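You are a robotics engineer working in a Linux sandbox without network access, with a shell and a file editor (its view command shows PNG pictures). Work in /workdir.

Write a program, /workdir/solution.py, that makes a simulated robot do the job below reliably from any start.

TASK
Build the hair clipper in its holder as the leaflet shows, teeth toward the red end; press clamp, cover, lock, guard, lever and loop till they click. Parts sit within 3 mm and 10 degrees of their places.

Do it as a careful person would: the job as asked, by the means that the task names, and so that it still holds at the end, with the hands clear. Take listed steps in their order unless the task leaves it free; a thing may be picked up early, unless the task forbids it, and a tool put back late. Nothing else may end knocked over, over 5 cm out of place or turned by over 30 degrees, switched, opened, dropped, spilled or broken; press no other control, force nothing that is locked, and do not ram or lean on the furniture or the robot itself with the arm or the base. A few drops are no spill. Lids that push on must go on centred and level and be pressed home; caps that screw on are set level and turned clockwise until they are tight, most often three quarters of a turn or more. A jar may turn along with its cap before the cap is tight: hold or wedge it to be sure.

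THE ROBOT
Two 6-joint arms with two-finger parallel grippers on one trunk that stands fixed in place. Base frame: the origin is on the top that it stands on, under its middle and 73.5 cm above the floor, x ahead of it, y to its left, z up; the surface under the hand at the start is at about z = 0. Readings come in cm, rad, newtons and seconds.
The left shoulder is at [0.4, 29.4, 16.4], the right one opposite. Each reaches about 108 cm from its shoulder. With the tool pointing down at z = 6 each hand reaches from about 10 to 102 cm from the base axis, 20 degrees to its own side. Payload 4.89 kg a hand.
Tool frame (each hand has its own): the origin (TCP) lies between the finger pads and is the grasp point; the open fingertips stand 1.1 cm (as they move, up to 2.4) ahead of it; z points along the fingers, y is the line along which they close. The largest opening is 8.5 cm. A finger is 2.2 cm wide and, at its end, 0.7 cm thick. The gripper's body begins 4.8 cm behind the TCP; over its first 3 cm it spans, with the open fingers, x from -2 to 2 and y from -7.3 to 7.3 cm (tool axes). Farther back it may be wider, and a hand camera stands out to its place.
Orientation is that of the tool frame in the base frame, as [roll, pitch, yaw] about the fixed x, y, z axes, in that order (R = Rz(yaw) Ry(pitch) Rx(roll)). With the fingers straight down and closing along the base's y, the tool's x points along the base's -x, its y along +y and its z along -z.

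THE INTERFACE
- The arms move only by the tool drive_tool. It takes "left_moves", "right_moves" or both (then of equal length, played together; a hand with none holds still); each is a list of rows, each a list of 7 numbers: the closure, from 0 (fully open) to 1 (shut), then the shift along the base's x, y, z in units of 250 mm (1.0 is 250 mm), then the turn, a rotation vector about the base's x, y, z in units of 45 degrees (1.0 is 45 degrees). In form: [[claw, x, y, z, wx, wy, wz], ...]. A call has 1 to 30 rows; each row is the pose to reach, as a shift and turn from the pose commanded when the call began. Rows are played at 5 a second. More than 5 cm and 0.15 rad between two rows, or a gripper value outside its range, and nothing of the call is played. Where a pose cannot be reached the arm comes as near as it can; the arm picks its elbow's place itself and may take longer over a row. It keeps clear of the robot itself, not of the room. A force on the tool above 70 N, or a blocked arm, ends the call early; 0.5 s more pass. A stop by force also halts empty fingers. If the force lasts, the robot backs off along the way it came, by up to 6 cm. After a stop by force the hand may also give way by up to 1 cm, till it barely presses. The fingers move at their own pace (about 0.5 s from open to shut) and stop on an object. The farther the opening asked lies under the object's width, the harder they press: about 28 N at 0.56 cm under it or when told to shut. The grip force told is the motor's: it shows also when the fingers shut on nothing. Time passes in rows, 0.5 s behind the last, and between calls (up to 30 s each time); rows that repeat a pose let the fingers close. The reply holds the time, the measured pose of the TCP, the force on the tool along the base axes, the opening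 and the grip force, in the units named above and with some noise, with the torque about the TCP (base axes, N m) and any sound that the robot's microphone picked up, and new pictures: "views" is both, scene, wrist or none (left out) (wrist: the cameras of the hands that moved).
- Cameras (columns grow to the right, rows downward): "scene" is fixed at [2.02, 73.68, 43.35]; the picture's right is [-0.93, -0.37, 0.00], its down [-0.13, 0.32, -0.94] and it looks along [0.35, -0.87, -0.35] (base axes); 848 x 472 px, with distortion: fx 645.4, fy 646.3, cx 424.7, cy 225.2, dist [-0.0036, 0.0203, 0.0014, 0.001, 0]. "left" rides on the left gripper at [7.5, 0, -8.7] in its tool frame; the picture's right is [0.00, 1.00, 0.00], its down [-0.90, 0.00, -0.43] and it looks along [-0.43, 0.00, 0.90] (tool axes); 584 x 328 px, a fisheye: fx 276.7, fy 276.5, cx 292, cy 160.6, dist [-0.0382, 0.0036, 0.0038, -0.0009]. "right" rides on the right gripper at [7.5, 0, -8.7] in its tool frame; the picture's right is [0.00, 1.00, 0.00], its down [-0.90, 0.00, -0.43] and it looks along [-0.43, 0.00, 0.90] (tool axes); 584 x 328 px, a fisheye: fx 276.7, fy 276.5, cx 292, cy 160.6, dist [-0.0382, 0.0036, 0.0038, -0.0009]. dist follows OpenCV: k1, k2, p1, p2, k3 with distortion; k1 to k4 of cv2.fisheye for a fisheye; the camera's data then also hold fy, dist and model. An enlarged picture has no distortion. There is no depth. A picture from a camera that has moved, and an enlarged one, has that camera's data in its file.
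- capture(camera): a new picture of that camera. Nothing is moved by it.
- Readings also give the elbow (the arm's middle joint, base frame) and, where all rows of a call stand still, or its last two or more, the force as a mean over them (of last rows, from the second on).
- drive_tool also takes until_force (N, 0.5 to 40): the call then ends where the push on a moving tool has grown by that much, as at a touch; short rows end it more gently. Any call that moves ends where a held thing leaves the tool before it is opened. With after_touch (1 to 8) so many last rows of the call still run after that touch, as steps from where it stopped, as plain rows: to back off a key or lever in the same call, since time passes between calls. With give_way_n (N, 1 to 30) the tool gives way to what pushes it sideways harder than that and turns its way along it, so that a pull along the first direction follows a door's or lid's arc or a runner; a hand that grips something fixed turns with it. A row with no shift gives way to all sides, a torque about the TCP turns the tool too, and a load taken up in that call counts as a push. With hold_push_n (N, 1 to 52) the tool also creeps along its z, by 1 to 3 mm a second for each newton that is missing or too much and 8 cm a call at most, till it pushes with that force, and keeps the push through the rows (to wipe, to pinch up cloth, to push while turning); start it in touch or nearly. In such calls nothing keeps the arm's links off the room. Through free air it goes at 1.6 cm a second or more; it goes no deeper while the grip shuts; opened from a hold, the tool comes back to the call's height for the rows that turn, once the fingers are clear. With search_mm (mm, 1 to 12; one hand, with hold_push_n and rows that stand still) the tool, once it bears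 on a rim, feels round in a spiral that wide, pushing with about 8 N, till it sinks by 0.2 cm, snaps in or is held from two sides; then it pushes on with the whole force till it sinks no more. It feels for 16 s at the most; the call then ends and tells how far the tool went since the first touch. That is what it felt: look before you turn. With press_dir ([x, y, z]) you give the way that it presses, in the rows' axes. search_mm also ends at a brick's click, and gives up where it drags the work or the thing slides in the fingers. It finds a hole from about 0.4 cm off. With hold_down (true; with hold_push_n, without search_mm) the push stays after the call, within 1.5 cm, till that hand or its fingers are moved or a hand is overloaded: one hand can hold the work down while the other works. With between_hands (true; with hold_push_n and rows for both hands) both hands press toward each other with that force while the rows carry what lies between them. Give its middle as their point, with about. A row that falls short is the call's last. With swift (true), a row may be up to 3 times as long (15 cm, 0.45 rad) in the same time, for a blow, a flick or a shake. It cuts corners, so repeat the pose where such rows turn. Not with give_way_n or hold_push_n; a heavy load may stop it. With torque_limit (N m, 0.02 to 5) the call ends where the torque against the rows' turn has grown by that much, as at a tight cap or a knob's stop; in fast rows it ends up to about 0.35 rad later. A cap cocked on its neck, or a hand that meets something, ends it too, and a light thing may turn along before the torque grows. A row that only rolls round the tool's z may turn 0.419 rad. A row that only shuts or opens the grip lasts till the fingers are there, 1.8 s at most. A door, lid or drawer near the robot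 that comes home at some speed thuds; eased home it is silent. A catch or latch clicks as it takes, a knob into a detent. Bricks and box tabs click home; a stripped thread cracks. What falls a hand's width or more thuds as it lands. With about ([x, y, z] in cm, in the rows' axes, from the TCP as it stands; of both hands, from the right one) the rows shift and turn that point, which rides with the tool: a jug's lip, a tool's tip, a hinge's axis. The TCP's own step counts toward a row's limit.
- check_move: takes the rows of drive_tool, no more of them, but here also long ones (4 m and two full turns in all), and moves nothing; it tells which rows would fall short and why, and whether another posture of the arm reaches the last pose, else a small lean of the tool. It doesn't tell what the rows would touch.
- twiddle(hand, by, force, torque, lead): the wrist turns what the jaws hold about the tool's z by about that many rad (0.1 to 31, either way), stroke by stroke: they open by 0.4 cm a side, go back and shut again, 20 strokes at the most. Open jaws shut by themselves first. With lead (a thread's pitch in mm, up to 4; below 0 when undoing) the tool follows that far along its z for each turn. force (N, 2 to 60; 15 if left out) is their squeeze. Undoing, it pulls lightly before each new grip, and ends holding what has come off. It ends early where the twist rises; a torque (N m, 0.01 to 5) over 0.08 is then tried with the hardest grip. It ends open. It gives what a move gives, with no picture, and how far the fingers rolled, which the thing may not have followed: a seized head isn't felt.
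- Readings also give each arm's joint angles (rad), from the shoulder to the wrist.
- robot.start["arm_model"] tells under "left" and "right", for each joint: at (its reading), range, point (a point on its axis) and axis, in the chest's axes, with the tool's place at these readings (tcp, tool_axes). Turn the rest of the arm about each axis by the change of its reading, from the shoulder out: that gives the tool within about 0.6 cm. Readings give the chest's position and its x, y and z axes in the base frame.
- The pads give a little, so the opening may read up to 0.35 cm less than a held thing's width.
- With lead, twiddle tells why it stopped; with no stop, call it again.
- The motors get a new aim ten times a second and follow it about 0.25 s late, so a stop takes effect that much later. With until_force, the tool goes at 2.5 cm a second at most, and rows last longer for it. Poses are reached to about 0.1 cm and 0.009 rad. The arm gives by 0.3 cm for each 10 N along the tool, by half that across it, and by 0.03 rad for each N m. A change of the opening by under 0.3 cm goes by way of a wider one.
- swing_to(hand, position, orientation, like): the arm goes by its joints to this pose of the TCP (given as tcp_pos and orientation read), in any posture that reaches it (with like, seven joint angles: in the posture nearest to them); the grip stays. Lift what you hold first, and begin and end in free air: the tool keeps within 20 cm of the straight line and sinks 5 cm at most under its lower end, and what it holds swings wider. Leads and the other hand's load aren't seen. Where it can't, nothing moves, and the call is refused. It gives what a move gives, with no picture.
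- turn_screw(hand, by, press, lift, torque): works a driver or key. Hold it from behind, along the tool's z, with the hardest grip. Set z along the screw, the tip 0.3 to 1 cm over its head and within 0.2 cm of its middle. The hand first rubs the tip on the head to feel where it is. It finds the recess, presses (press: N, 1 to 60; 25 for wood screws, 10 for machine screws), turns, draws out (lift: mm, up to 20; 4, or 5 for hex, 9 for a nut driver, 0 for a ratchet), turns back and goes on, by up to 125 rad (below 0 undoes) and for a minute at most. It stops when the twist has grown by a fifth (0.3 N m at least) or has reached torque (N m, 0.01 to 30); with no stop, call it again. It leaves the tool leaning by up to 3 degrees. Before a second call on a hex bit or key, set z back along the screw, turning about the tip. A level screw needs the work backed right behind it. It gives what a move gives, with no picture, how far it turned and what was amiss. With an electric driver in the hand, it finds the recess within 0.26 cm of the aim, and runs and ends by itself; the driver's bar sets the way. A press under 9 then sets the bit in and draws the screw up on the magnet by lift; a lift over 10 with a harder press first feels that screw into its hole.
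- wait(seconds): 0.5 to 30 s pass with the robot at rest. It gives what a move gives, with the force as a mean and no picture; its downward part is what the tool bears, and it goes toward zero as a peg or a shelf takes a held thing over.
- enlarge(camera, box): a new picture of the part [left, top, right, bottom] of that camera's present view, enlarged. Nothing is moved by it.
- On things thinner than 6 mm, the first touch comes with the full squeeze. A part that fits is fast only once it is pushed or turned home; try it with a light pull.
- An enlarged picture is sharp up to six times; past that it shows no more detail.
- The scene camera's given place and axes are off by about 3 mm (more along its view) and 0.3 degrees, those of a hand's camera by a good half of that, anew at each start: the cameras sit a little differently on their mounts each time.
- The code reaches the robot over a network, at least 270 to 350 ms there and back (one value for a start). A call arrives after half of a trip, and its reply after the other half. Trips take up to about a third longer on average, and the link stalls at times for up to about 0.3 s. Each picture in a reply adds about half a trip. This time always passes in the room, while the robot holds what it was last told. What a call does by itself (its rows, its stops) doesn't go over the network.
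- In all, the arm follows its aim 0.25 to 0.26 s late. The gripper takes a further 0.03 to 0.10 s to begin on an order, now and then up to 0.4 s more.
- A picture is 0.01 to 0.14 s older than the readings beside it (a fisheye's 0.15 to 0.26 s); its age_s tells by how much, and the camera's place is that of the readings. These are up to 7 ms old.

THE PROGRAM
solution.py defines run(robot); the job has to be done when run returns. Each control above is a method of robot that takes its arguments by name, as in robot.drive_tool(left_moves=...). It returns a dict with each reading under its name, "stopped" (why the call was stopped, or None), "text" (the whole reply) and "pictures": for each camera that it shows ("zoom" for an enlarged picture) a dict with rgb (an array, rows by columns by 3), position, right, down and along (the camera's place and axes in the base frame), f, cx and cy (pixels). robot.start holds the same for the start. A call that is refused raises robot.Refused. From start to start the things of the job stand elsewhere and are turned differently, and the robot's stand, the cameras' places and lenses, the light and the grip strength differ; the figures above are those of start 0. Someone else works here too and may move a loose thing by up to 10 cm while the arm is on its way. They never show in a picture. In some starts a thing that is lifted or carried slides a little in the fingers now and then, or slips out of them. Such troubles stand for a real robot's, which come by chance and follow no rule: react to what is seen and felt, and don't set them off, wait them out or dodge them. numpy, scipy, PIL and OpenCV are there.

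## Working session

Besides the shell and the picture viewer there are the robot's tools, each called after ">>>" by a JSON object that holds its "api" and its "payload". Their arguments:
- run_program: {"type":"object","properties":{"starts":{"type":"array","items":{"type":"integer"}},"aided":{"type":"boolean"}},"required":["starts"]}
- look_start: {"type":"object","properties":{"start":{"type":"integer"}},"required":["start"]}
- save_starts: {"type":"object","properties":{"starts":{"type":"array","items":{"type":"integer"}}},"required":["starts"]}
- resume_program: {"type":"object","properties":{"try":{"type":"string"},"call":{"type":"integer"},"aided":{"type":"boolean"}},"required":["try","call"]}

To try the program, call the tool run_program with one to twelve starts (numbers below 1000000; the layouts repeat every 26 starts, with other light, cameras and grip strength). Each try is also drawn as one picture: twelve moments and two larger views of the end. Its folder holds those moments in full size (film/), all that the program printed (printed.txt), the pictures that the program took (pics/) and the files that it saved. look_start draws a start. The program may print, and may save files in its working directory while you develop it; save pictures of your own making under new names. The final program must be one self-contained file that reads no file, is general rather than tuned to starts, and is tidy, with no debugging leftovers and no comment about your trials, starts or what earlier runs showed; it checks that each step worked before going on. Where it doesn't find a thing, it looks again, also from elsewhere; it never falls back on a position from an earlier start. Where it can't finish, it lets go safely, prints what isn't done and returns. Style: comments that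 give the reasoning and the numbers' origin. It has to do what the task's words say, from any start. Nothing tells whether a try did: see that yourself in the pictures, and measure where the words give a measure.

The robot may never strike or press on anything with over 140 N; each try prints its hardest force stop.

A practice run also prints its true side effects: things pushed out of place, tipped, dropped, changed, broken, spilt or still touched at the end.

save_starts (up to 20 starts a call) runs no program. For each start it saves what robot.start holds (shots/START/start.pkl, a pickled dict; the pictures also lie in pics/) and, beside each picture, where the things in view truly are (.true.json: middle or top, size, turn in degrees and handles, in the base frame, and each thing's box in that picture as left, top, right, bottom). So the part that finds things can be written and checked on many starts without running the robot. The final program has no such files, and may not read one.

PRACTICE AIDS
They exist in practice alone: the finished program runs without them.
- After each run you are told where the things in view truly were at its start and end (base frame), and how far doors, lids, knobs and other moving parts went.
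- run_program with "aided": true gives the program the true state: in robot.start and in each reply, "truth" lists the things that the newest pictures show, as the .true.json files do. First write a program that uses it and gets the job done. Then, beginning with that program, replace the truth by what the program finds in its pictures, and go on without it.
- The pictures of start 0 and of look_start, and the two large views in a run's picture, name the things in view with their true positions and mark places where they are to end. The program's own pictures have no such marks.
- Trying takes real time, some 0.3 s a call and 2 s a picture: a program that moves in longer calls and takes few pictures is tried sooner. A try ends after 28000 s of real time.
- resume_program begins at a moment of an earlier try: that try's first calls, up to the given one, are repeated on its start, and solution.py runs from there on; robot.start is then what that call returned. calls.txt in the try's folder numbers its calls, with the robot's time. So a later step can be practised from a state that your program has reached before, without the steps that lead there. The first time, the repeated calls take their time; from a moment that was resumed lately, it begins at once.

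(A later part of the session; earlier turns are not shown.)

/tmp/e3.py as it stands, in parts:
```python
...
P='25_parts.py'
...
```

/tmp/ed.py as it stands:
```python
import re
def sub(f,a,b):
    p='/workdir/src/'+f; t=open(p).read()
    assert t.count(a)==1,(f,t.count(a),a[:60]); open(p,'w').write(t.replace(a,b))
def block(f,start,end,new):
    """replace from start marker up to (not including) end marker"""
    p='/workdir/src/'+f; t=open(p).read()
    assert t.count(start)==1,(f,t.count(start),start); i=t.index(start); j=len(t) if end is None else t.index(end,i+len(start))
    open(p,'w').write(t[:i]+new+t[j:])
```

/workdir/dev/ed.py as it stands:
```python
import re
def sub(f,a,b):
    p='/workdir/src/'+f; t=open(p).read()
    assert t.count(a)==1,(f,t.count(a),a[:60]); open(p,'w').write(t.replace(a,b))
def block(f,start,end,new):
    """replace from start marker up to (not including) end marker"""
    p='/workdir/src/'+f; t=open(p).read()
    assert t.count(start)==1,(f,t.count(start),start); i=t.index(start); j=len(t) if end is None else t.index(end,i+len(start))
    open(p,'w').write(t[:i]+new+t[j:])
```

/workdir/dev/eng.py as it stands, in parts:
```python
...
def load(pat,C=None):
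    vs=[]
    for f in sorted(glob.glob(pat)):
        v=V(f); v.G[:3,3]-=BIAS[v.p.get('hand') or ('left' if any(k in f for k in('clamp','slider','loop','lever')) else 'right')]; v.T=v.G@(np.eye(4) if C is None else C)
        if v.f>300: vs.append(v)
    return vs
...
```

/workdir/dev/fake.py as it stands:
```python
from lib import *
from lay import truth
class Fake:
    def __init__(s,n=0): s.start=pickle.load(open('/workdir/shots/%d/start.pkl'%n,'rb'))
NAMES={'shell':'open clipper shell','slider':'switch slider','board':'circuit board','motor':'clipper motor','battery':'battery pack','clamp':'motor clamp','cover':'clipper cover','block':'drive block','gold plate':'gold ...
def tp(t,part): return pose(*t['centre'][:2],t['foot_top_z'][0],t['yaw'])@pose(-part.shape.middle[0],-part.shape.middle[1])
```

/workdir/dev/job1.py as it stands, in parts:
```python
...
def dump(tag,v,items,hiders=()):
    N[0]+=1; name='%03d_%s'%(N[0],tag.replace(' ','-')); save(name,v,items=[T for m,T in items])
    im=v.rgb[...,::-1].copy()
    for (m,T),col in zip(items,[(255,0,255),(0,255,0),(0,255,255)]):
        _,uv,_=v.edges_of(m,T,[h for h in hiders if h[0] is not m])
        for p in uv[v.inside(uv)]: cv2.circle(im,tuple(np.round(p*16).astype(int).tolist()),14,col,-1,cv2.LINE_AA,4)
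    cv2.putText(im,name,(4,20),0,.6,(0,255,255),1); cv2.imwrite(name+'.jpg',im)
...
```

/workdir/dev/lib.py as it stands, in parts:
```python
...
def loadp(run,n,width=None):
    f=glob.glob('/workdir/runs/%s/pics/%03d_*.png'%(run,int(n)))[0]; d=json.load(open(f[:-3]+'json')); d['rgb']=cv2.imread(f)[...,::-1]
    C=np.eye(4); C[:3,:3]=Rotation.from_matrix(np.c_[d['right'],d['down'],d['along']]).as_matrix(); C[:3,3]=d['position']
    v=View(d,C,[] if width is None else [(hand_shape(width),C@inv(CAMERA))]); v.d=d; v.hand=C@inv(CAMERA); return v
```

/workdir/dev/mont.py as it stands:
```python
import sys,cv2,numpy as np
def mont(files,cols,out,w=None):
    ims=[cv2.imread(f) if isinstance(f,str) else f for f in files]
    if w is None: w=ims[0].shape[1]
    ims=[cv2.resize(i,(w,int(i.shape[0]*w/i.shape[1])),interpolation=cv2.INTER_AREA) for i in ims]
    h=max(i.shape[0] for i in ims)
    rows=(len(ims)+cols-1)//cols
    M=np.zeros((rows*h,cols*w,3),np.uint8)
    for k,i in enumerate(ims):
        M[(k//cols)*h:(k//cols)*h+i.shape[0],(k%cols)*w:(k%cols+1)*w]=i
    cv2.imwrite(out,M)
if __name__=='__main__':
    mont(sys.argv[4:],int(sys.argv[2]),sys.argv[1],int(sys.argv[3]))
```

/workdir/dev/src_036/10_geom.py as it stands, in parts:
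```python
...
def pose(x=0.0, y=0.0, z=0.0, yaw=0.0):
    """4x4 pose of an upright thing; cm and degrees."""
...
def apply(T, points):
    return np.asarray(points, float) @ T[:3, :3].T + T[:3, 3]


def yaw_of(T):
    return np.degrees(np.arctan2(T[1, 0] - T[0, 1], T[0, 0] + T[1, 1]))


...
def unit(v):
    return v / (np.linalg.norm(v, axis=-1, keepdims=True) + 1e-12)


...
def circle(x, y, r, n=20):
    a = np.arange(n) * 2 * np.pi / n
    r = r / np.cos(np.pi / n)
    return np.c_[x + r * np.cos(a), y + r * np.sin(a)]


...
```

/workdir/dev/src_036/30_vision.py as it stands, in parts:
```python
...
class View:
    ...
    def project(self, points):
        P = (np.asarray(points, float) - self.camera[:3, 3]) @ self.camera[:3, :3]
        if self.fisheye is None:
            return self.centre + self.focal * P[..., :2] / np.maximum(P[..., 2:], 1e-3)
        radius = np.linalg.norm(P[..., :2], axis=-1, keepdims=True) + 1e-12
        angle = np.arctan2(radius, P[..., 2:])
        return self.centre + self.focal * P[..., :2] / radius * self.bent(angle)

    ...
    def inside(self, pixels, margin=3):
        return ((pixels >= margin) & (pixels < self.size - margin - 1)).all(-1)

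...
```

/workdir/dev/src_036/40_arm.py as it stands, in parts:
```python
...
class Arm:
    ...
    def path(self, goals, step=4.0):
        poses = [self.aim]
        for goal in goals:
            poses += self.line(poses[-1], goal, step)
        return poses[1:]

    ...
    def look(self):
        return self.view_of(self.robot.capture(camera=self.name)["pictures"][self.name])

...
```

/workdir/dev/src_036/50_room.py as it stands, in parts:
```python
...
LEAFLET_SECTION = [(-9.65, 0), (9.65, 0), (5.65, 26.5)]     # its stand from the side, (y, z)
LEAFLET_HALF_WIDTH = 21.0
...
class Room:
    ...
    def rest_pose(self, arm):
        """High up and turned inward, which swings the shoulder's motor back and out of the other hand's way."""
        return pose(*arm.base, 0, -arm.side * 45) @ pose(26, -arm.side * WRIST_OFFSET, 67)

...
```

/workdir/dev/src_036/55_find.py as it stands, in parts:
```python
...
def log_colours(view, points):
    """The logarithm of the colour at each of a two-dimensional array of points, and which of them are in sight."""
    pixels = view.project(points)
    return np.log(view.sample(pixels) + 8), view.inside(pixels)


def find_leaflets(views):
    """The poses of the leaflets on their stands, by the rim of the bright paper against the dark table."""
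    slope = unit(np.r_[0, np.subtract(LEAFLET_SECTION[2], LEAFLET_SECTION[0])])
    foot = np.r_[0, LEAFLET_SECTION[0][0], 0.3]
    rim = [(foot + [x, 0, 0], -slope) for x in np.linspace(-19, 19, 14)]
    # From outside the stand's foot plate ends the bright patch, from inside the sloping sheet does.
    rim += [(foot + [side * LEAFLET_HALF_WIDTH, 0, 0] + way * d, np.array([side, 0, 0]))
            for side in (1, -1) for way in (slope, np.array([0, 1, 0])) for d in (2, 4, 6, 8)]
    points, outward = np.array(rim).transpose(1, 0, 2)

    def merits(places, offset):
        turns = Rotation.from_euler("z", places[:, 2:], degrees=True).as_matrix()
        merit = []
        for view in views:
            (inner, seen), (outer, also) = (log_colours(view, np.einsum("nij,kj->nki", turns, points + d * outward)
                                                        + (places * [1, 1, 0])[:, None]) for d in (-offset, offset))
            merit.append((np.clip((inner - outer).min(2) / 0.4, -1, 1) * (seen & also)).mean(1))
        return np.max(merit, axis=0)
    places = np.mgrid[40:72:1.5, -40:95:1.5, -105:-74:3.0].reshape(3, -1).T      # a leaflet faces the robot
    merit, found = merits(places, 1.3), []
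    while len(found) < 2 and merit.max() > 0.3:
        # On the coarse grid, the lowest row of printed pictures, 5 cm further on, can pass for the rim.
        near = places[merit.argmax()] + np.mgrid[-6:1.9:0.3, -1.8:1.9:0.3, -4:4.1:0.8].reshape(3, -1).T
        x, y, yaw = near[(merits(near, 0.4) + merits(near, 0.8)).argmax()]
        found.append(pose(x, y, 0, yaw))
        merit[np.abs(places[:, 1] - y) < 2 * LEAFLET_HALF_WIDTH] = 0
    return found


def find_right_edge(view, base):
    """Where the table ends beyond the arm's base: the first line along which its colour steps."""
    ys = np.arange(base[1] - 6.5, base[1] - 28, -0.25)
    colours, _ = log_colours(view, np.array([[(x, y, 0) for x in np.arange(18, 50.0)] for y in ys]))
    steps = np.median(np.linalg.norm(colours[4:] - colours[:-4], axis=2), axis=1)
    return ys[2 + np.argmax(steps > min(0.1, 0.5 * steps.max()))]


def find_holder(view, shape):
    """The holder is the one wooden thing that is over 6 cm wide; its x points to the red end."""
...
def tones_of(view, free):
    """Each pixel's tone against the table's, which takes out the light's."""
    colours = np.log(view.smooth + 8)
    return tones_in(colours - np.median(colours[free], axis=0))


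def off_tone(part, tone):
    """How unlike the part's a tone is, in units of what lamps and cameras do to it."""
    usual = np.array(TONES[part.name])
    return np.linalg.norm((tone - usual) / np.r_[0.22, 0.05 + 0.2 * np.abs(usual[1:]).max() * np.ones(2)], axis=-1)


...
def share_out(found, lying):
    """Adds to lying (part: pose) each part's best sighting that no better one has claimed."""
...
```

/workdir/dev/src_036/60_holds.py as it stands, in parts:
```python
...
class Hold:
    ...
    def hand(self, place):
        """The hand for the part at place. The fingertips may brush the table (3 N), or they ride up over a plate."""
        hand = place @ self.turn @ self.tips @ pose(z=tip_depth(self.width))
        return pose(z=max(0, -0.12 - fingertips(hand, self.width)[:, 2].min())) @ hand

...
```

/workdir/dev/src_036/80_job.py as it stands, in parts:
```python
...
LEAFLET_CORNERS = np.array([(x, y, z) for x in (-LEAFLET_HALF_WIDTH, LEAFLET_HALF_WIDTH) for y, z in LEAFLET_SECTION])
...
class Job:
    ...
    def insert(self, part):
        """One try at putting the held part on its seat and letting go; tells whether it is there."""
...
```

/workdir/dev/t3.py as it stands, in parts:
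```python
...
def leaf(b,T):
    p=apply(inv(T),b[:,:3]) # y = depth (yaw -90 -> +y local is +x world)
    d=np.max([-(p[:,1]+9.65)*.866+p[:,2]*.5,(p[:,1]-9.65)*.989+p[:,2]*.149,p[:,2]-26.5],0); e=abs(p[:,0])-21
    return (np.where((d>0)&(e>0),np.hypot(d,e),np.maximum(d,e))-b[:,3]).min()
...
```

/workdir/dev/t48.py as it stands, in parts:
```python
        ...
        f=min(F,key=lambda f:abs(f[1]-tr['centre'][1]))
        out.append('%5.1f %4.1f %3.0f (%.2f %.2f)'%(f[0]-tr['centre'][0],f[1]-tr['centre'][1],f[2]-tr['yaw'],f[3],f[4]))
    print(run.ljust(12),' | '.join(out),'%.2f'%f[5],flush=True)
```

View /workdir/v/a.png

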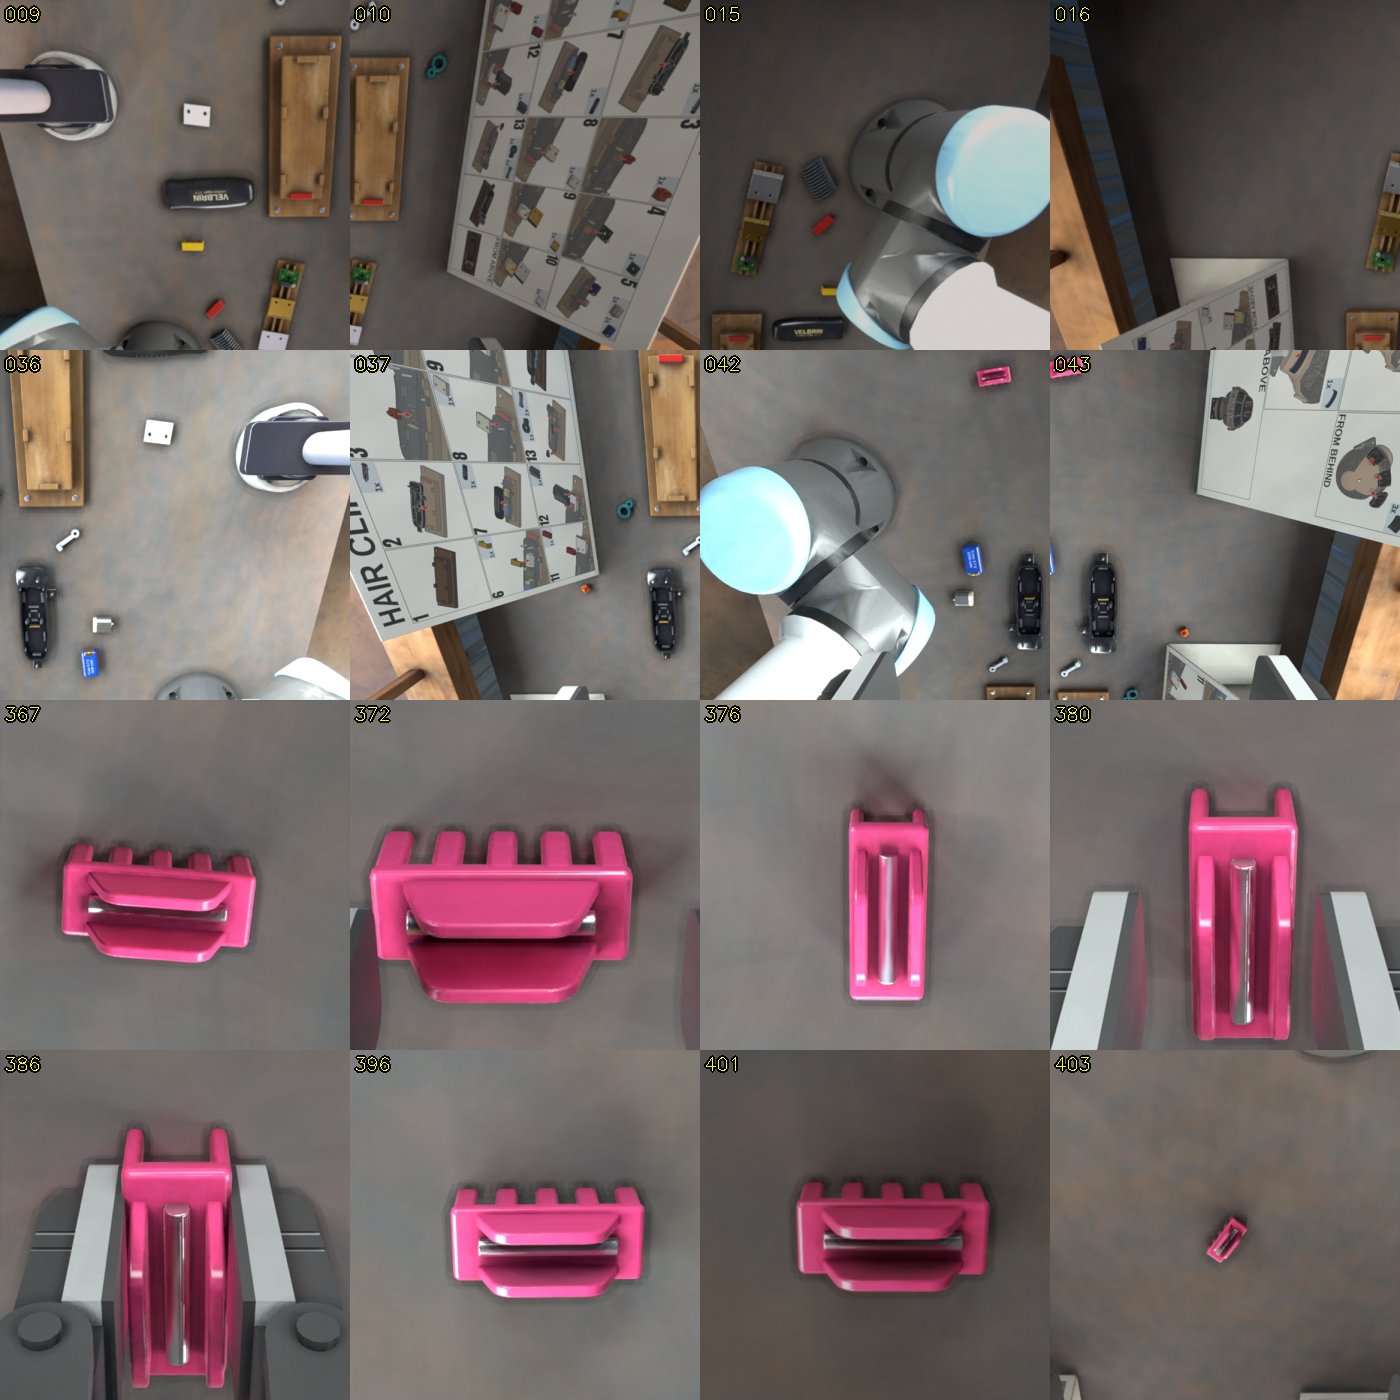

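```bash
cd /workdir && ls shots | tr '\n' ' '; ls -t dev/t*.py | head -14; grep -l "share_out" dev/t*.py; cat > dev/replay.py <<'E'
from lib import *
class Rb:
    def __init__(s): s.start=pickle.load(open(sorted(glob.glob('/workdir/shots/*/start.pkl'))[0],'rb'))
def nums(run): return sorted(int(os.path.basename(f)[:3]) for f in glob.glob('/workdir/runs/%s/pics/*.png'%run) if not os.path.basename(f).startswith('000'))
def kind(run,n): return glob.glob('/workdir/runs/%s/pics/%03d_*.png'%(run,n))[0].split('_')[-1][:-4]
def setup(run):
    job=Job(Rb()); N=nums(run); wide=[n for n in N[:24] if kind(run,n)!='zoom']; W=[loadp(run,n,8.5) for n in wide]
    job.room.leaflets=find_leaflets(W); job.holder_at=next(H for H in (find_holder(v,job.holder) for v in W) if H is not None)
    job.room.right=find_right_edge(W[0],job.arms[1].base); job.room.front=apply(job.room.leaflets[0],LEAFLET_CORNERS)[:,0].max()
    sweeps=[]
    for side in ('right','left'):
        last=[n for n in wide if kind(run,n)==side][-1]; i=N.index(last); sweeps+=[(side,n) for n in N[i+1:i+5]]
    return job,sweeps
def sight(job,run,side,n,parts=None,radius=22):
    v=loadp(run,n,8.5); arm=job.arms[side=='right']; other=job.arms[side!='right']
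    arm.pose=v.hand; other.pose=job.room.rest_pose(other); job.arm=arm; arm.look_at=lambda p,r:v
    return v,job.sight(np.zeros(3),radius,parts or job.parts)
E
cat > dev/t55.py <<'E'
from replay import *
run=sys.argv[1]; name=sys.argv[2]; job,sweeps=setup(run); P={p.name:p for p in job.parts}
print([(T[:2,3].round(1),round(yaw_of(T))) for T in job.room.leaflets],job.holder_at[:2,3],job.room.right)
allf=[]
for side,n in sweeps:
    v,f=sight(job,run,side,n); allf+=f
    for m,p,T in f:
        if p.name==name:
            px=v.project(apply(T,p.shape.inner)); c,r=px[v.inside(px)].astype(int).T
            tone=tones_of(v,np.ones(v.size[::-1],bool))[r,c].mean(0)
            print(n,'%.2f'%m,apply(T,p.shape.middle).round(1),round(yaw_of(T)),tone.round(2),'off %.1f'%off_tone(p,tone))
L={}; share_out(allf,L)
for p,T in L.items(): print(p.name,apply(T,p.shape.middle).round(1),round(yaw_of(T)),'%.2f'%max(m for m,q,U in allf if U is T))
E
python3 dev/t55.py 036_start140 lock; python3 dev/t55.py 036_start130 shell
```

```text
0 1 10 11 12 13 14 15 16 17 18 19 2 20 22 23 24 25 3 4 5 6 7 8 9 dev/t54.py
dev/t51.py
dev/t53.py
dev/t52.py
dev/t50.py
dev/t49.py
dev/t48.py
dev/t47.py
dev/t46.py
dev/t45.py
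dev/t44.py
dev/t36.py
dev/t43.py
dev/t42.py
dev/t8.py
[(array([56.2, 62.3]), -89), (array([53.2, -4.6]), -91)] [29.768 -4.5  ] -64.0
9 0.34 [ 16.5 -31.6   0.5] 138 [-0.8   1.08 -0.05] off 2.3
9 0.35 [ 16.5 -31.7   0.5] 139 [-0.79  1.08 -0.05] off 2.2
15 0.39 [ 16.6 -32.    0.5] 137 [-0.64  1.11 -0.09] off 1.9
15 0.39 [ 16.6 -31.9   0.5] 136 [-0.64  1.11 -0.08] off 1.9
42 0.51 [29.4 56.8  0.5] 98 [-0.6   0.87  0.43] off 2.4
42 0.46 [29.2 56.8  0.5] 98 [-0.63  0.88  0.44] off 2.5
43 0.53 [29.4 56.8  0.5] 98 [-0.49  0.83  0.43] off 2.2
43 0.34 [29.2 57.3  0.5] 98 [-0.6   0.81  0.41] off 2.3
shell [32.5 24.1  1.7] -90 0.60
block [15.7 -1.8  0.5] -96 0.70
lever [27.7 11.6  0.5] -145 0.67
loop [38.1  5.9  0.4] -131 0.63
gold plate [ 27.5 -31.1   1.5] -101 0.59
battery [24.4 31.7  1. ] 95 0.58
motor [22.6 24.9  0.9] 179 0.54
lock [29.4 56.8  0.5] 98 0.53
steel plate [ 26.2 -37.6   1.5] -101 0.49
clamp [ 13.7 -20.2   0.8] 90 0.48
cover [ 17.  -12.7   1. ] -178 0.37
guard [ 18.1 -38.6   0.9] 33 0.39
slider [46.9 19.   0.9] 28 0.43
board [ 28.7 -25.8   1.9] -100 0.30
[(array([61. , 56.9]), -89), (array([60.4, -1.3]), -90)] [34.817 -9.595] -69.0
16 0.22 [ 40.3 -36.6   1.7] -123 [-0.35 -0.04  0.05] off 1.6
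37 0.60 [52.1 25.4  1.7] -164 [-0.46 -0.08  0.15] off 1.1
37 0.48 [52.  25.4  1.7] -164 [-0.5  -0.07  0.15] off 1.0
43 0.64 [52.3 25.5  1.7] -164 [-0.8  -0.06  0.11] off 0.7
43 0.27 [53.7 24.4  1.7] 16 [-0.56 -0.02  0.06] off 1.0
block [ 18.1 -10.7   0.5] -76 0.80
shell [52.3 25.5  1.7] -164 0.64
clamp [31.   7.7  0.8] 161 0.77
lock [ 29.5 -47.5   0.5] 63 0.74
battery [ 26.2 -14.5   1. ] 99 0.71
lever [33.  22.5  0.5] -146 0.67
gold plate [ 22.8 -30.3   1.5] -73 0.63
slider [35.  14.8  0.9] -17 0.64
motor [43.7 -9.7  0.9] -24 0.62
loop [20.4 19.4  0.4] 55 0.63
steel plate [ 24.8 -36.7   1.5] -73 0.57
cover [ 40.8 -36.6   1. ] -123 0.46
guard [ 45.5 -23.7   0.9] 84 0.45
board [ 21.3 -24.8   1.9] -72 0.41
```

```bash
cd /workdir && cat > dev/t56.py <<'E'
from replay import *
run=sys.argv[1]; N=nums(run); wide=[n for n in N[:24] if kind(run,n)!='zoom']; W=[loadp(run,n,8.5) for n in wide]
ims=[]
for k,v in enumerate(W):
    L=find_leaflets(W[:k+1]); print(wide[k],[(T[:2,3].round(1),round(yaw_of(T))) for T in L],[(T[:2,3].round(1),round(yaw_of(T))) for T in find_leaflets([v])])
    im=cv2.resize(v.rgb[...,::-1],None,fx=2,fy=2)
    for T in L:
        c=LEAFLET_CORNERS[[0,2,5,3,0]]; p=np.vstack([np.linspace(a,b,40) for a,b in zip(c,c[1:])])
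        for q in v.project(apply(T,p))*2: cv2.circle(im,tuple(int(x) for x in q),1,(0,255,0),-1)
    ims.append(im)
cv2.imwrite('v/a.png',np.vstack(ims))
E
python3 dev/t56.py 036_start130; head -30 dev/t50.py
```

```text
6 [(array([61.3, 57.2]), -89), (array([60.4, -1.3]), -90)] [(array([61.3, 57.2]), -89), (array([60.4, -1.3]), -90)]
33 [(array([61. , 56.9]), -89), (array([60.4, -1.3]), -90)] [(array([61. , 56.9]), -89), (array([60.7, -9.1]), -91)]
from fake import *
import collections,random
P={p.name.replace(' ','-'):p for p in leaflet_steps()}
Q=collections.defaultdict(list); G=collections.defaultdict(list); files=collections.defaultdict(list)
for f in sorted(glob.glob('runs/02[35]*/*.pkl')+glob.glob('runs/030*/*.pkl')+glob.glob('runs/019*/*.pkl')):
    b=f.split('/')[-1][:-4].split('_')
    if len(b)!=3 or b[1] not in P or b[2] not in('recognise','grasp'): continue
    d=pickle.load(open(f,'rb'))
    if not d['items']: continue
    q=max(i[2] for i in d['items'])
    if b[2]=='recognise': Q[b[1]].append(q); files[b[1]].append(f)
    elif d['width']>P[b[1]].grip[1]+.8: G[b[1]].append(q)
random.seed(1)
for n,p in P.items():
    ch=[]
    for m in random.sample([m for m in P if m!=n],8):
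        f=random.choice(files[m]); v=loadv(f); at=v.meet(v.size/2,0.5)
        T,q=recognised(v,p,pose(*at[:2])@p.shape.stance(pose())); ch.append((round(q,2),m))
    print(n.ljust(11),'reach %.1f'%p.shape.reach,'rec',np.sort(Q[n])[:7].round(2),'med %.2f'%np.median(Q[n]),'grasp',np.sort(G[n])[:4].round(2),'chance',sorted(ch)[::-1][:3],flush=True)
```

View /workdir/v/a.png

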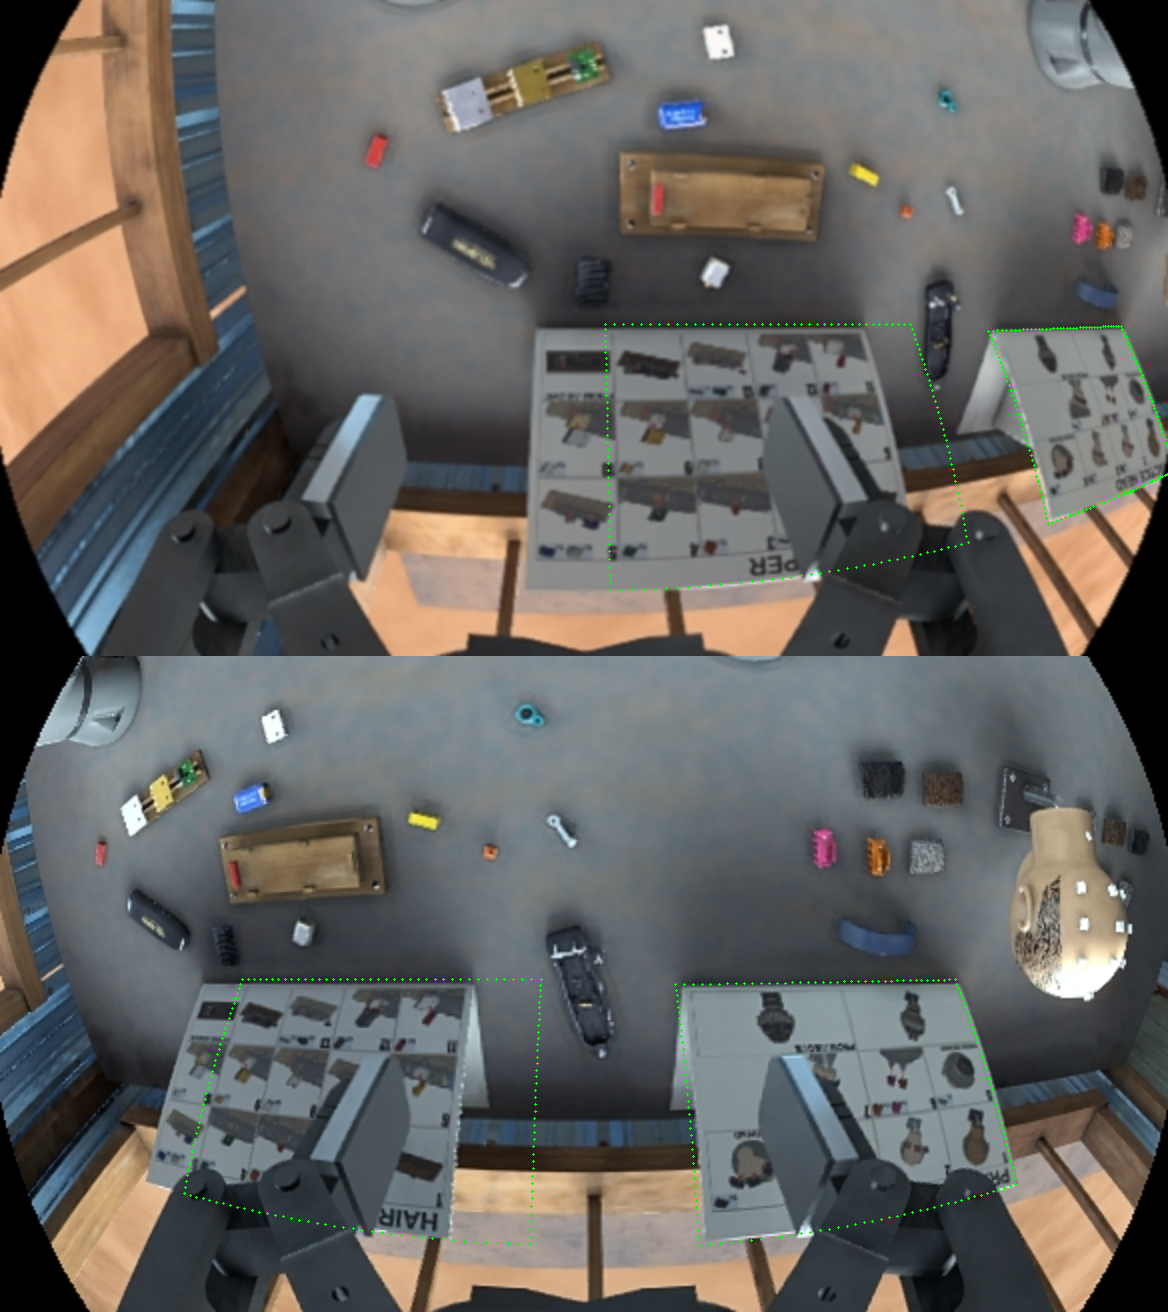

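```bash
cd /workdir && cat > dev/t57.py <<'E'
from replay import *
import re
truth={}
for s in range(26):
    for f in glob.glob('shots/%d/pics/*.true.json'%s)+glob.glob('shots/%d/*.true.json'%s):
        d=json.load(open(f)); d=d if isinstance(d,list) else d.get('things',d)
        for t in d:
            if 'leaflet' in t['name'] or 'head' in t['name']: truth.setdefault(s,{})[t['name']]=(t['centre'][:2],t['yaw'])
truth[21]={'clipper leaflet':None}
for s in sorted(truth): print(s,truth[s])
cases=[]
for run in sorted(os.listdir('runs')):
    if int(run[:3])<17 or not os.path.isdir('runs/%s/pics'%run): continue
    N=nums(run); wide=[n for n in N[:24] if kind(run,n) in('left','right')]
    if len(wide)<2 or wide[0]>12: continue
    try: W=[loadp(run,n,8.5) for n in wide]
    except Exception as e: print(run,e); continue
    if abs(W[0].hand[2,3]-50)>1: continue
    cases.append((run,wide))
print(len(cases),len({r.split('start')[1] for r,_ in cases})); pickle.dump((truth,cases),open('dev/leaf.pkl','wb'))
E
python3 dev/t57.py
```

```text
0 {'clipper leaflet': ([60.9, -9.5], -90.0)}
1 {'clipper leaflet': ([60.9, -9.5], -90.0)}
2 {'clipper leaflet': ([54.5, 2.8], -91.0)}
3 {'clipper leaflet': ([59.6, -2.2], -92.0)}
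4 {'clipper leaflet': ([59.5, -4.3], -89.0), 'practice head leaflet': ([61.3, 67.5], -90.0)}
5 {'clipper leaflet': ([55.9, 5.5], -90.0)}
6 {'clipper leaflet': ([59.2, 0.7], -90.0)}
7 {'clipper leaflet': ([55.1, 4.7], -88.0)}
8 {'clipper leaflet': ([60.9, 5.5], -90.0)}
9 {'clipper leaflet': ([60.4, 3.2], -87.0)}
10 {'clipper leaflet': ([53.5, -4.5], -91.0)}
11 {'clipper leaflet': ([60.8, -9.1], -88.0)}
12 {'clipper leaflet': ([60.9, 1.1], -88.0)}
13 {'clipper leaflet': ([60.2, 1.3], -89.0)}
14 {'clipper leaflet': ([53.3, 0.4], -89.0)}
15 {'clipper leaflet': ([59.9, -16.6], -95.0)}
16 {'clipper leaflet': ([60.8, -7.2], -91.0)}
17 {'clipper leaflet': ([61.1, 6.4], -89.0)}
18 {'clipper leaflet': ([56.6, 2.4], -91.0)}
19 {'clipper leaflet': ([59.7, 0.4], -89.0)}
20 {'clipper leaflet': ([56.3, 6.5], -90.0)}
21 {'clipper leaflet': None}
22 {'clipper leaflet': ([50.7, 3.8], -87.0), 'practice head leaflet': ([51.4, 77.5], -90.0)}
23 {'clipper leaflet': ([60.9, -4.5], -90.0), 'practice head leaflet': ([61.4, 62.5], -90.0)}
24 {'clipper leaflet': ([54.1, 10.2], -92.0), 'practice head leaflet': ([56.4, 72.5], -90.0)}
25 {'clipper leaflet': ([56.6, -0.8], -90.0), 'practice head leaflet': ([56.4, 67.5], -90.0)}
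77 50
```

```bash
cd /workdir && cat > dev/t58.py <<'E'
from replay import *
truth,cases=pickle.load(open('dev/leaf.pkl','rb'))
seen=set(); C=[]
for run,wide in cases:
    s=int(run.split('start')[1])
    if s in seen: continue
    seen.add(s); C.append((run,s,wide))
def evaluate(finder,verbose=False):
    bad=0; E=[]
    for run,s,wide in C:
        W=[loadp(run,n,8.5) for n in wide]; t=truth[s%26]['clipper leaflet']; out=[]
        for k in range(len(W)):
            t0=time.time(); L=sorted(finder(W[:k+1]),key=lambda T:T[1,3])
            e=np.r_[L[0][:2,3]-t[0],yaw_of(L[0])-t[1]] if t and L else np.zeros(3)
            out.append('%s %s'%(e.round(1),[(T[:2,3].round(1).tolist(),round(yaw_of(T))) for T in L[1:]])); E.append(e)
            if np.abs(e).max()>1.5 or len(L)!=2: bad+=1; out[-1]+=' <<<<<'
        if verbose or any('<<<' in o for o in out): print(run,s%26,*out,'%.1fs'%(time.time()-t0),flush=True)
    print('bad',bad,'of',len(E),np.percentile(np.abs(E),[50,95,100],axis=0).round(2).tolist())
if __name__=='__main__': evaluate(find_leaflets,True)
E
python3 dev/t58.py | cut -c1-170
```

```text
017_start1 1 [-0.5 -0.2  0.8] [([60.7, 56.9], -90)] [-0.5 -0.2  0.8] [([60.7, 56.9], -89)] 1.1s
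017_start2 2 [-0.7 -0.5  0.2] [([55.9, 62.0], -90)] [-0.4 -0.8  0.2] [([56.2, 61.7], -89)] 1.2s
017_start3 3 [-0.4 -0.3  0.4] [([60.7, 61.7], -90)] [-0.4 -0.6 -0.2] [([61.0, 61.4], -89)] 1.2s
017_start4 4 [ 0.  -0.3  0.4] [([61.3, 66.8], -90)] [ 0.  -0.3  0.6] [([61.3, 67.4], -89)] 1.2s
019_start10 10 [-0.3 -0.1  0. ] [([56.2, 62.3], -89)] [-0.3 -0.1  0.4] [([55.9, 62.6], -89)] 1.1s
019_start11 11 [-0.4  0.   0.2] [([61.0, 57.2], -90)] [-0.1  0.  -0.4] [([61.0, 57.2], -90)] 1.1s
019_start12 12 [-0.2 -0.3  0. ] [([61.6, 67.1], -90)] [-0.2 -0.  -0.4] [([61.6, 67.4], -89)] 1.1s
019_start13 13 [-0.4 -0.8  0.4] [([61.0, 65.9], -90)] [-0.4 -0.2  0.4] [([61.3, 66.8], -90)] 1.0s
019_start14 14 [-0.1 -0.8  0.4] [([56.5, 65.9], -90)] [-0.1 -0.2 -0.4] [([56.5, 67.1], -90)] 1.1s
019_start15 15 [-0.1 -0.6  0.4] [([61.3, 56.6], -90)] [0.2 0.3 0.6] [([61.3, 57.2], -90)] 1.2s
019_start16 16 [-0.4 -0.1 -0.6] [([61.3, 67.1], -90)] [-0.1 -0.4 -0.4] [([61.3, 67.1], -90)] 1.1s
019_start5 5 [ 0.  -0.2  1.4] [([56.2, 71.9], -90)] [-0.6 -0.2  0. ] [([55.9, 71.6], -90)] 1.1s
019_start6 6 [ 0.  -0.2  0.6] [([61.3, 67.1], -90)] [-0.3 -0.2  0.8] [([61.0, 67.1], -90)] 1.1s
019_start7 7 [-0.7 -0.6 -0.6] [([55.6, 70.7], -90)] [-0.4  0.  -0.4] [([55.9, 72.2], -89)] 1.2s
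019_start8 8 [-0.2 -0.5  0.6] [([61.9, 72.2], -90)] [ 0.1  0.1 -0.2] [([61.6, 72.2], -89)] 1.0s
019_start9 9 [0.  0.  0.8] [([61.6, 67.7], -90)] [0. 0. 0.] [([61.3, 67.1], -89)] 0.9s
023_start17 17 [ 0.2 -0.8  0.4] [([61.9, 71.6], -91)] [-0.1 -0.2 -0.4] [([61.3, 71.9], -89)] 0.9s
023_start18 18 [-0.4 -0.4  0.8] [([61.0, 76.1], -91)] [-0.4 -0.4 -0.4] [([61.3, 76.7], -89)] 0.8s
023_start19 19 [0.1 0.1 0.4] [([61.6, 67.1], -90)] [-0.8  0.1 -1. ] [([60.7, 67.1], -90)] 0.8s
023_start20 20 [-0.4 -0.3  0.6] [([56.2, 72.2], -90)] [-0.1 -0.6  0. ] [([55.9, 71.6], -89)] 0.8s
025_start22 22 [ 0.1 -0.3  0. ] [([51.7, 76.4], -91)] [-0.2  0.3  0. ] [([51.4, 77.0], -89)] 1.2s
025_start23 23 [-0.2 -0.1 -0.2] [([61.6, 61.7], -90)] [-0.5 -0.1 -0.2] [([61.3, 62.0], -89)] 1.3s
025_start24 24 [-0.3 -0.7  1.2] [([56.5, 72.2], -90)] [-0.6  0.5  0.4] [([55.9, 72.5], -89)] 1.3s
025_start25 25 [-0.1  0.1  0.6] [([56.5, 67.4], -90)] [-0.7  0.1 -0.2] [([55.9, 67.1], -90)] 1.3s
027_start0 0 [-0.2  0.1  0.6] [([61.0, 57.8], -89)] [ 0.1 -0.2 -0.6] [([61.6, 56.9], -89)] 1.3s
029_start53 1 [-0.2 -0.2  1.4] [([61.0, 57.5], -89)] [-0.5 -0.2 -0.2] [([60.7, 56.9], -89)] 1.3s
032_start108 4 [ 0.  -0.6 -0.4] [([61.3, 66.5], -89)] [ 0.  -0.6 -0.2] [([61.0, 67.1], -89)] 1.3s
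032_start109 5 [-0.3 -0.5  1.4] [([55.9, 71.6], -90)] [-0.3 -0.2 -0.2] [([55.9, 71.6], -89)] 1.0s
032_start110 6 [ 0.3 -0.2  1.4] [([61.9, 67.4], -89)] [ 0.  -0.2 -0.2] [([61.6, 67.4], -89)] 0.8s
032_start112 8 [-0.2 -0.2  2.2] [([61.0, 72.2], -90)] <<<<< [-0.2  0.1 -0.2] [([61.3, 72.2], -88)] 0.8s
032_start113 9 [-0.3 -0.6  1.6] [([61.0, 66.5], -90)] <<<<< [0. 0. 0.] [([61.0, 67.1], -89)] 0.8s
032_start117 13 [-0.1  0.1  0.4] [([61.3, 67.4], -90)] [-0.1 -0.2  0.4] [([61.6, 67.4], -89)] 0.9s
032_start120 16 [-0.1 -0.4  0. ] [([61.0, 66.2], -89)] [-0.1 -0.4 -0.4] [([60.7, 66.8], -89)] 1.0s
032_start121 17 [-0.4 -0.5  0.4] [([61.3, 72.5], -90)] [-0.1 -0.2 -0.4] [([61.6, 72.5], -89)] 1.0s
032_start123 19 [0.1 0.1 0.4] [([61.3, 66.8], -90)] [-0.5  0.1 -0.4] [([61.0, 67.1], -89)] 1.2s
032_start124 20 [-0.4 -0.3  0.6] [([56.2, 71.9], -90)] [-0.4  0.3  0.6] [([56.2, 72.5], -89)] 1.4s
032_start127 23 [-0.2 -0.1  0.6] [([61.3, 62.3], -89)] [-0.2 -0.1  1. ] [([61.3, 62.3], -89)] 1.4s
032_start47 21 [0. 0. 0.] [([51.1, 66.5], -90)] [0. 0. 0.] [([51.1, 67.1], -89)] 1.3s
036_start130 0 [-0.5  8.2 -0.2] [([61.3, 57.2], -89)] <<<<< [-0.5  8.2 -0.2] [([61.0, 56.9], -89)] <<<<< 1.2s
036_start131 1 [-0.2 -0.2  0.6] [([61.3, 56.9], -89)] [-0.2 -0.2  0.8] [([61.0, 57.2], -89)] 1.4s
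036_start132 2 [-0.1 -0.5  1. ] [([56.2, 61.7], -90)] [-0.1 -0.2 -0.4] [([56.5, 62.3], -89)] 1.3s
036_start133 3 [-0.1  0.   0.4] [([61.0, 62.0], -89)] [-0.1  0.  -0.2] [([61.3, 62.3], -89)] 1.4s
036_start135 5 [-0.3 -0.8  0.8] [([56.5, 72.2], -90)] [ 0.  -0.2  0.6] [([56.2, 71.9], -89)] 1.2s
036_start136 6 [-0.3 -0.2  0.8] [([61.3, 67.1], -89)] [-0.3  0.1  0. ] [([61.0, 67.1], -89)] 1.2s
036_start137 7 [-0.4 -0.6  0.2] [([55.9, 71.6], -90)] [-0.1 -0.3 -0.4] [([56.2, 72.2], -89)] 1.2s
036_start138 8 [-0.2 -0.2  0.6] [([61.3, 72.2], -90)] [ 0.1 -0.5 -0.2] [([61.0, 71.9], -90)] 1.4s
036_start140 10 [-0.3 -0.1  1. ] [([56.2, 62.0], -90)] [-0.3 -0.1  0.4] [([56.2, 62.3], -89)] 1.3s
036_start141 11 [-0.4 -0.3  0. ] [([61.0, 57.2], -89)] [-0.4  0.  -0.4] [([61.0, 57.2], -89)] 1.3s
036_start144 14 [-0.1 -0.2  1.2] [([56.2, 67.4], -90)] [-0.1  0.4 -0.4] [([56.2, 67.4], -89)] 1.3s
036_start145 15 [-0.7 -0.9  0.4] [([60.7, 56.0], -90)] [-0.4  0.  -0.2] [([61.3, 57.2], -89)] 1.3s
bad 4 of 100 [[0.2, 0.2, 0.4], [0.61, 0.8, 1.4], [0.8, 8.2, 2.2]]
```

```bash
cd /workdir && cat > dev/t59.py <<'E'
from t58 import *
slope = unit(np.r_[0, np.subtract(LEAFLET_SECTION[2], LEAFLET_SECTION[0])])
foot = np.r_[0, LEAFLET_SECTION[0][0], 0.3]
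rim = [(foot + [x, 0, 0], -slope) for x in np.linspace(-19, 19, 14)]
rim += [(foot + [side * LEAFLET_HALF_WIDTH, 0, 0] + way * d, np.array([side, 0, 0]))
        for side in (1, -1) for way in (slope, np.array([0, 1, 0])) for d in (2, 4, 6, 8)]
points, outward = np.array(rim).transpose(1, 0, 2)
def parts_(views,places,offset):
    turns = Rotation.from_euler("z", places[:, 2:], degrees=True).as_matrix(); out=[]
    for view in views:
        (inner, seen), (outer, also) = (log_colours(view, np.einsum("nij,kj->nki", turns, points + d * outward) + (places * [1, 1, 0])[:, None]) for d in (-offset, offset))
        out.append(((inner - outer).min(2),seen&also))
    return out
def merits(views,places,offset,sat=0.4,comb=np.max):
    return comb([(np.clip(d/sat,-1,1)*s).mean(1) for d,s in parts_(views,places,offset)],axis=0)
V={'old':lambda W,p:merits(W,p,.4)+merits(W,p,.8),
   'sat.2':lambda W,p:merits(W,p,.4,.2)+merits(W,p,.8,.2),
   'mean.2':lambda W,p:merits(W,p,.4,.2,np.mean)+merits(W,p,.8,.2,np.mean),
   '.4only':lambda W,p:2*merits(W,p,.4,.2,np.mean),
   'mean.1':lambda W,p:merits(W,p,.4,.1,np.mean)+merits(W,p,.8,.1,np.mean)}
R={k:[] for k in V}; ranks=[]
for run,s,wide in C:
    t=truth[s%26]['clipper leaflet']
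    if not t: continue
    WW=[loadp(run,n,8.5) for n in wide]
    for W in (WW[:1],WW):
        places = np.mgrid[40:72:1.5, -40:25:1.5, -105:-74:3.0].reshape(3, -1).T
        m=merits(W,places,1.3,.2); peaks=[]
        for _ in range(8):
            peaks.append(places[m.argmax()]); m[(np.abs(places[:,:2]-peaks[-1][:2])<2).all(1)]=-1
        ranks.append(min([i for i,p in enumerate(peaks) if (np.abs(p[:2]-t[0])<1.9).all()]+[99]))
        near=np.vstack([p+np.mgrid[-1.8:1.9:0.3, -1.8:1.9:0.3, -4:4.1:0.8].reshape(3, -1).T for p in peaks])
        good=(np.abs(near[:,:2]-t[0])<1.2).all(1); far=(np.abs(near[:,:2]-t[0])>2.5).any(1)
        for k,f in V.items():
            mm=f(W,near); R[k].append((mm[good].max(initial=0)-mm[far].max(),mm[good].max(initial=0),run,len(W)))
print(np.bincount(ranks)[:10],max(ranks))
for k,r in R.items(): print(k,[('%.2f %.2f'%x[:2],x[2][9:],x[3]) for x in sorted(r)[:5]],'min true %.2f'%min(x[1] for x in r))
E
python3 dev/t59.py
```

```text
[95  2  1] 2
old [('0.22 1.29', '135', 1), ('0.26 1.36', '130', 1), ('0.26 1.37', '130', 2), ('0.26 1.34', '112', 1), ('0.31 1.35', '17', 1)] min true 1.29
sat.2 [('0.19 1.61', '25', 2), ('0.22 1.45', '135', 1), ('0.24 1.63', '19', 1), ('0.28 1.64', '123', 1), ('0.28 1.52', '22', 1)] min true 1.45
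mean.2 [('0.22 1.45', '135', 1), ('0.24 1.63', '19', 1), ('0.28 1.64', '123', 1), ('0.28 1.52', '22', 1), ('0.28 1.56', '121', 1)] min true 1.39
.4only [('0.21 1.37', '135', 1), ('0.28 1.50', '121', 1), ('0.29 1.45', '112', 1), ('0.33 1.52', '17', 1), ('0.35 1.35', '130', 2)] min true 1.35
mean.1 [('0.04 1.64', '19', 1), ('0.09 1.63', '123', 1), ('0.11 1.51', '22', 1), ('0.15 1.47', '135', 1), ('0.26 1.62', '121', 1)] min true 1.46
```

```bash
cd /workdir && python3 - <<'E'
import sys; sys.path.insert(0,'dev')
from ed import *
block('55_find.py','    merit, found = merits(places, 1.3), []','def find_right_edge','''    nearby = np.mgrid[-1.8:1.9:0.3, -1.8:1.9:0.3, -4:4.1:0.8].reshape(3, -1).T
    merit, found = merits(places, 1.3), []
    while len(found) < 2 and merit.max() > 0.3:
        # On the coarse grid a row or column of printed pictures can pass for the rim, so six peaks get a closer look.
        left, near = merit.copy(), []
        for _ in range(6):
            near += [*places[left.argmax()] + nearby]
            left[(np.abs(places - places[left.argmax()])[:, :2] < 2).all(1)] = 0
        x, y, yaw = near[sum(merits(np.array(near), offset) for offset in (0.4, 0.8)).argmax()]
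        found.append(pose(x, y, 0, yaw))
        merit[np.abs(places[:, 1] - y) < 2 * LEAFLET_HALF_WIDTH] = 0
    return found


''')
sub('55_find.py','.min(2) / 0.4, -1, 1)','.min(2) / 0.3, -1, 1)')
E
sed -i 's/evaluate(find_leaflets,True)/evaluate(find_leaflets,len(sys.argv)>1)/' dev/t58.py; python3 dev/t58.py v | cut -c1-150 | awk 'NR%5==0 || /<<|bad|130/'
```

```text
019_start10 10 [-0.3 -0.1  0. ] [([56.2, 62.6], -89)] [-0.3 -0.1  0.4] [([55.9, 62.6], -89)] 1.6s
019_start15 15 [-0.4 -0.6  0.4] [([61.0, 56.6], -90)] [-0.1  0.3  0.6] [([61.3, 57.2], -89)] 1.7s
019_start8 8 [-0.2 -0.5  0.6] [([61.6, 71.9], -90)] [ 0.1  0.1 -0.2] [([61.0, 71.9], -90)] 2.4s
023_start20 20 [-0.4 -0.6  1.4] [([56.2, 71.9], -91)] [-0.1 -0.3 -0.8] [([55.9, 71.6], -89)] 1.9s
027_start0 0 [-0.2  0.1  0.6] [([61.0, 57.8], -89)] [-0.2  0.1  1. ] [([61.6, 56.9], -89)] 2.1s
032_start112 8 [-0.2 -0.2  2.2] [([61.3, 72.5], -90)] <<<<< [ 0.1 -0.2 -0.2] [([61.3, 72.2], -88)] 2.6s
032_start113 9 [-0.3 -0.6  1.6] [([61.0, 66.5], -90)] <<<<< [-0.3  0.   0.8] [([61.0, 67.1], -89)] 2.6s
032_start123 19 [0.1 0.1 0.4] [([61.3, 66.8], -90)] [-0.5  0.1 -0.4] [([61.0, 67.1], -89)] 2.6s
036_start130 0 [-0.5 -0.2 -0.2] [([61.3, 57.2], -89)] [-0.5 -0.2  0. ] [([61.0, 56.9], -89)] 2.7s
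036_start131 1 [-0.2 -0.2  0.8] [([61.3, 56.9], -89)] [-0.2 -0.2  0.8] [([61.0, 57.2], -89)] 2.7s
036_start137 7 [-0.1 -0.6  0.8] [([56.2, 71.3], -91)] [-0.1  0.  -1.2] [([56.2, 71.9], -90)] 2.7s
036_start145 15 [-0.4 -0.9 -0.2] [([61.0, 56.3], -90)] [-0.4  0.  -0.2] [([61.3, 57.2], -89)] 2.6s
bad 2 of 100 [[0.3, 0.2, 0.4], [0.5, 0.8, 1.4], [0.8, 0.9, 2.2]]
```

```bash
cd /workdir && cat > dev/t60.py <<'E'
# tones of true parts in sweeps (all lights), and what else scores
from replay import *
import multiprocessing as mp
NAMES={'shell':'open clipper shell','slider':'switch slider','board':'circuit board','motor':'clipper motor','battery':'battery pack','clamp':'motor clamp','cover':'clipper cover','block':'drive block','gold plate':'gold comb plate','steel plate':'steel comb plate','lock':'plate lock','guard':'grey guard comb','lever':'taper lever','loop':'hanging loop'}
truth,cases=pickle.load(open('dev/leaf.pkl','rb'))
TR={}
for s in range(26):
    for f in glob.glob('shots/%d/pics/*.true.json'%s)+glob.glob('shots/%d/*.true.json'%s):
        d=json.load(open(f)); d=d if isinstance(d,list) else d.get('things',d)
        for t in d: TR.setdefault(s,{})[t['name']]=t
_merit=merit_of; LOG=[]
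def merit_of(view,tones,part,T,quality):
    px=view.project(apply(T,part.shape.inner)); seen=view.inside(px)
    if seen.mean()>=.5:
        c,r=px[seen].astype(int).T; LOG.append((part.name,T,quality,seen.mean(),tones[r,c].mean(0)))
    return _merit(view,tones,part,T,quality)
import lib; lib.merit_of=merit_of
def work(run):
    job,sweeps=setup(run); out=[]
    for side,n in sweeps:
        LOG.clear(); v,f=sight(job,run,side,n); out.append((n,list(LOG),[(m,p.name,T) for m,p,T in f]))
    return run,out,job.room.leaflets
if __name__=='__main__':
    seen=set(); runs=[]
    for run,wide in cases[::-1]:
        s=int(run.split('start')[1])
        if s not in seen and int(run[:3])>=23: seen.add(s); runs.append(run)
    print(len(runs),flush=True)
    with mp.Pool(2) as P: R=P.map(work,runs,1)
    pickle.dump((R,TR),open('dev/tones.pkl','wb'))
E
export OMP_NUM_THREADS=1; timeout 3000 python3 dev/t60.py > v/t60.out 2>&1 &
sleep 1; ls runs/036_start137/film; grep -n -i "force\|stop" runs/036_start137/calls.txt | head
```

```text
00_0s.png
01_44s.png
02_82s.png
03_127s.png
04_169s.png
05_221s.png
06_301s.png
07_375s.png
08_467s.png
09_578s.png
10_756s.png
11_900s.png
```

```bash
cd /workdir && cat dev/clean_036.py dev/hooks.py > solution.py && python3 -m py_compile solution.py; rm -rf __pycache__
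```

```text
(no output)
```

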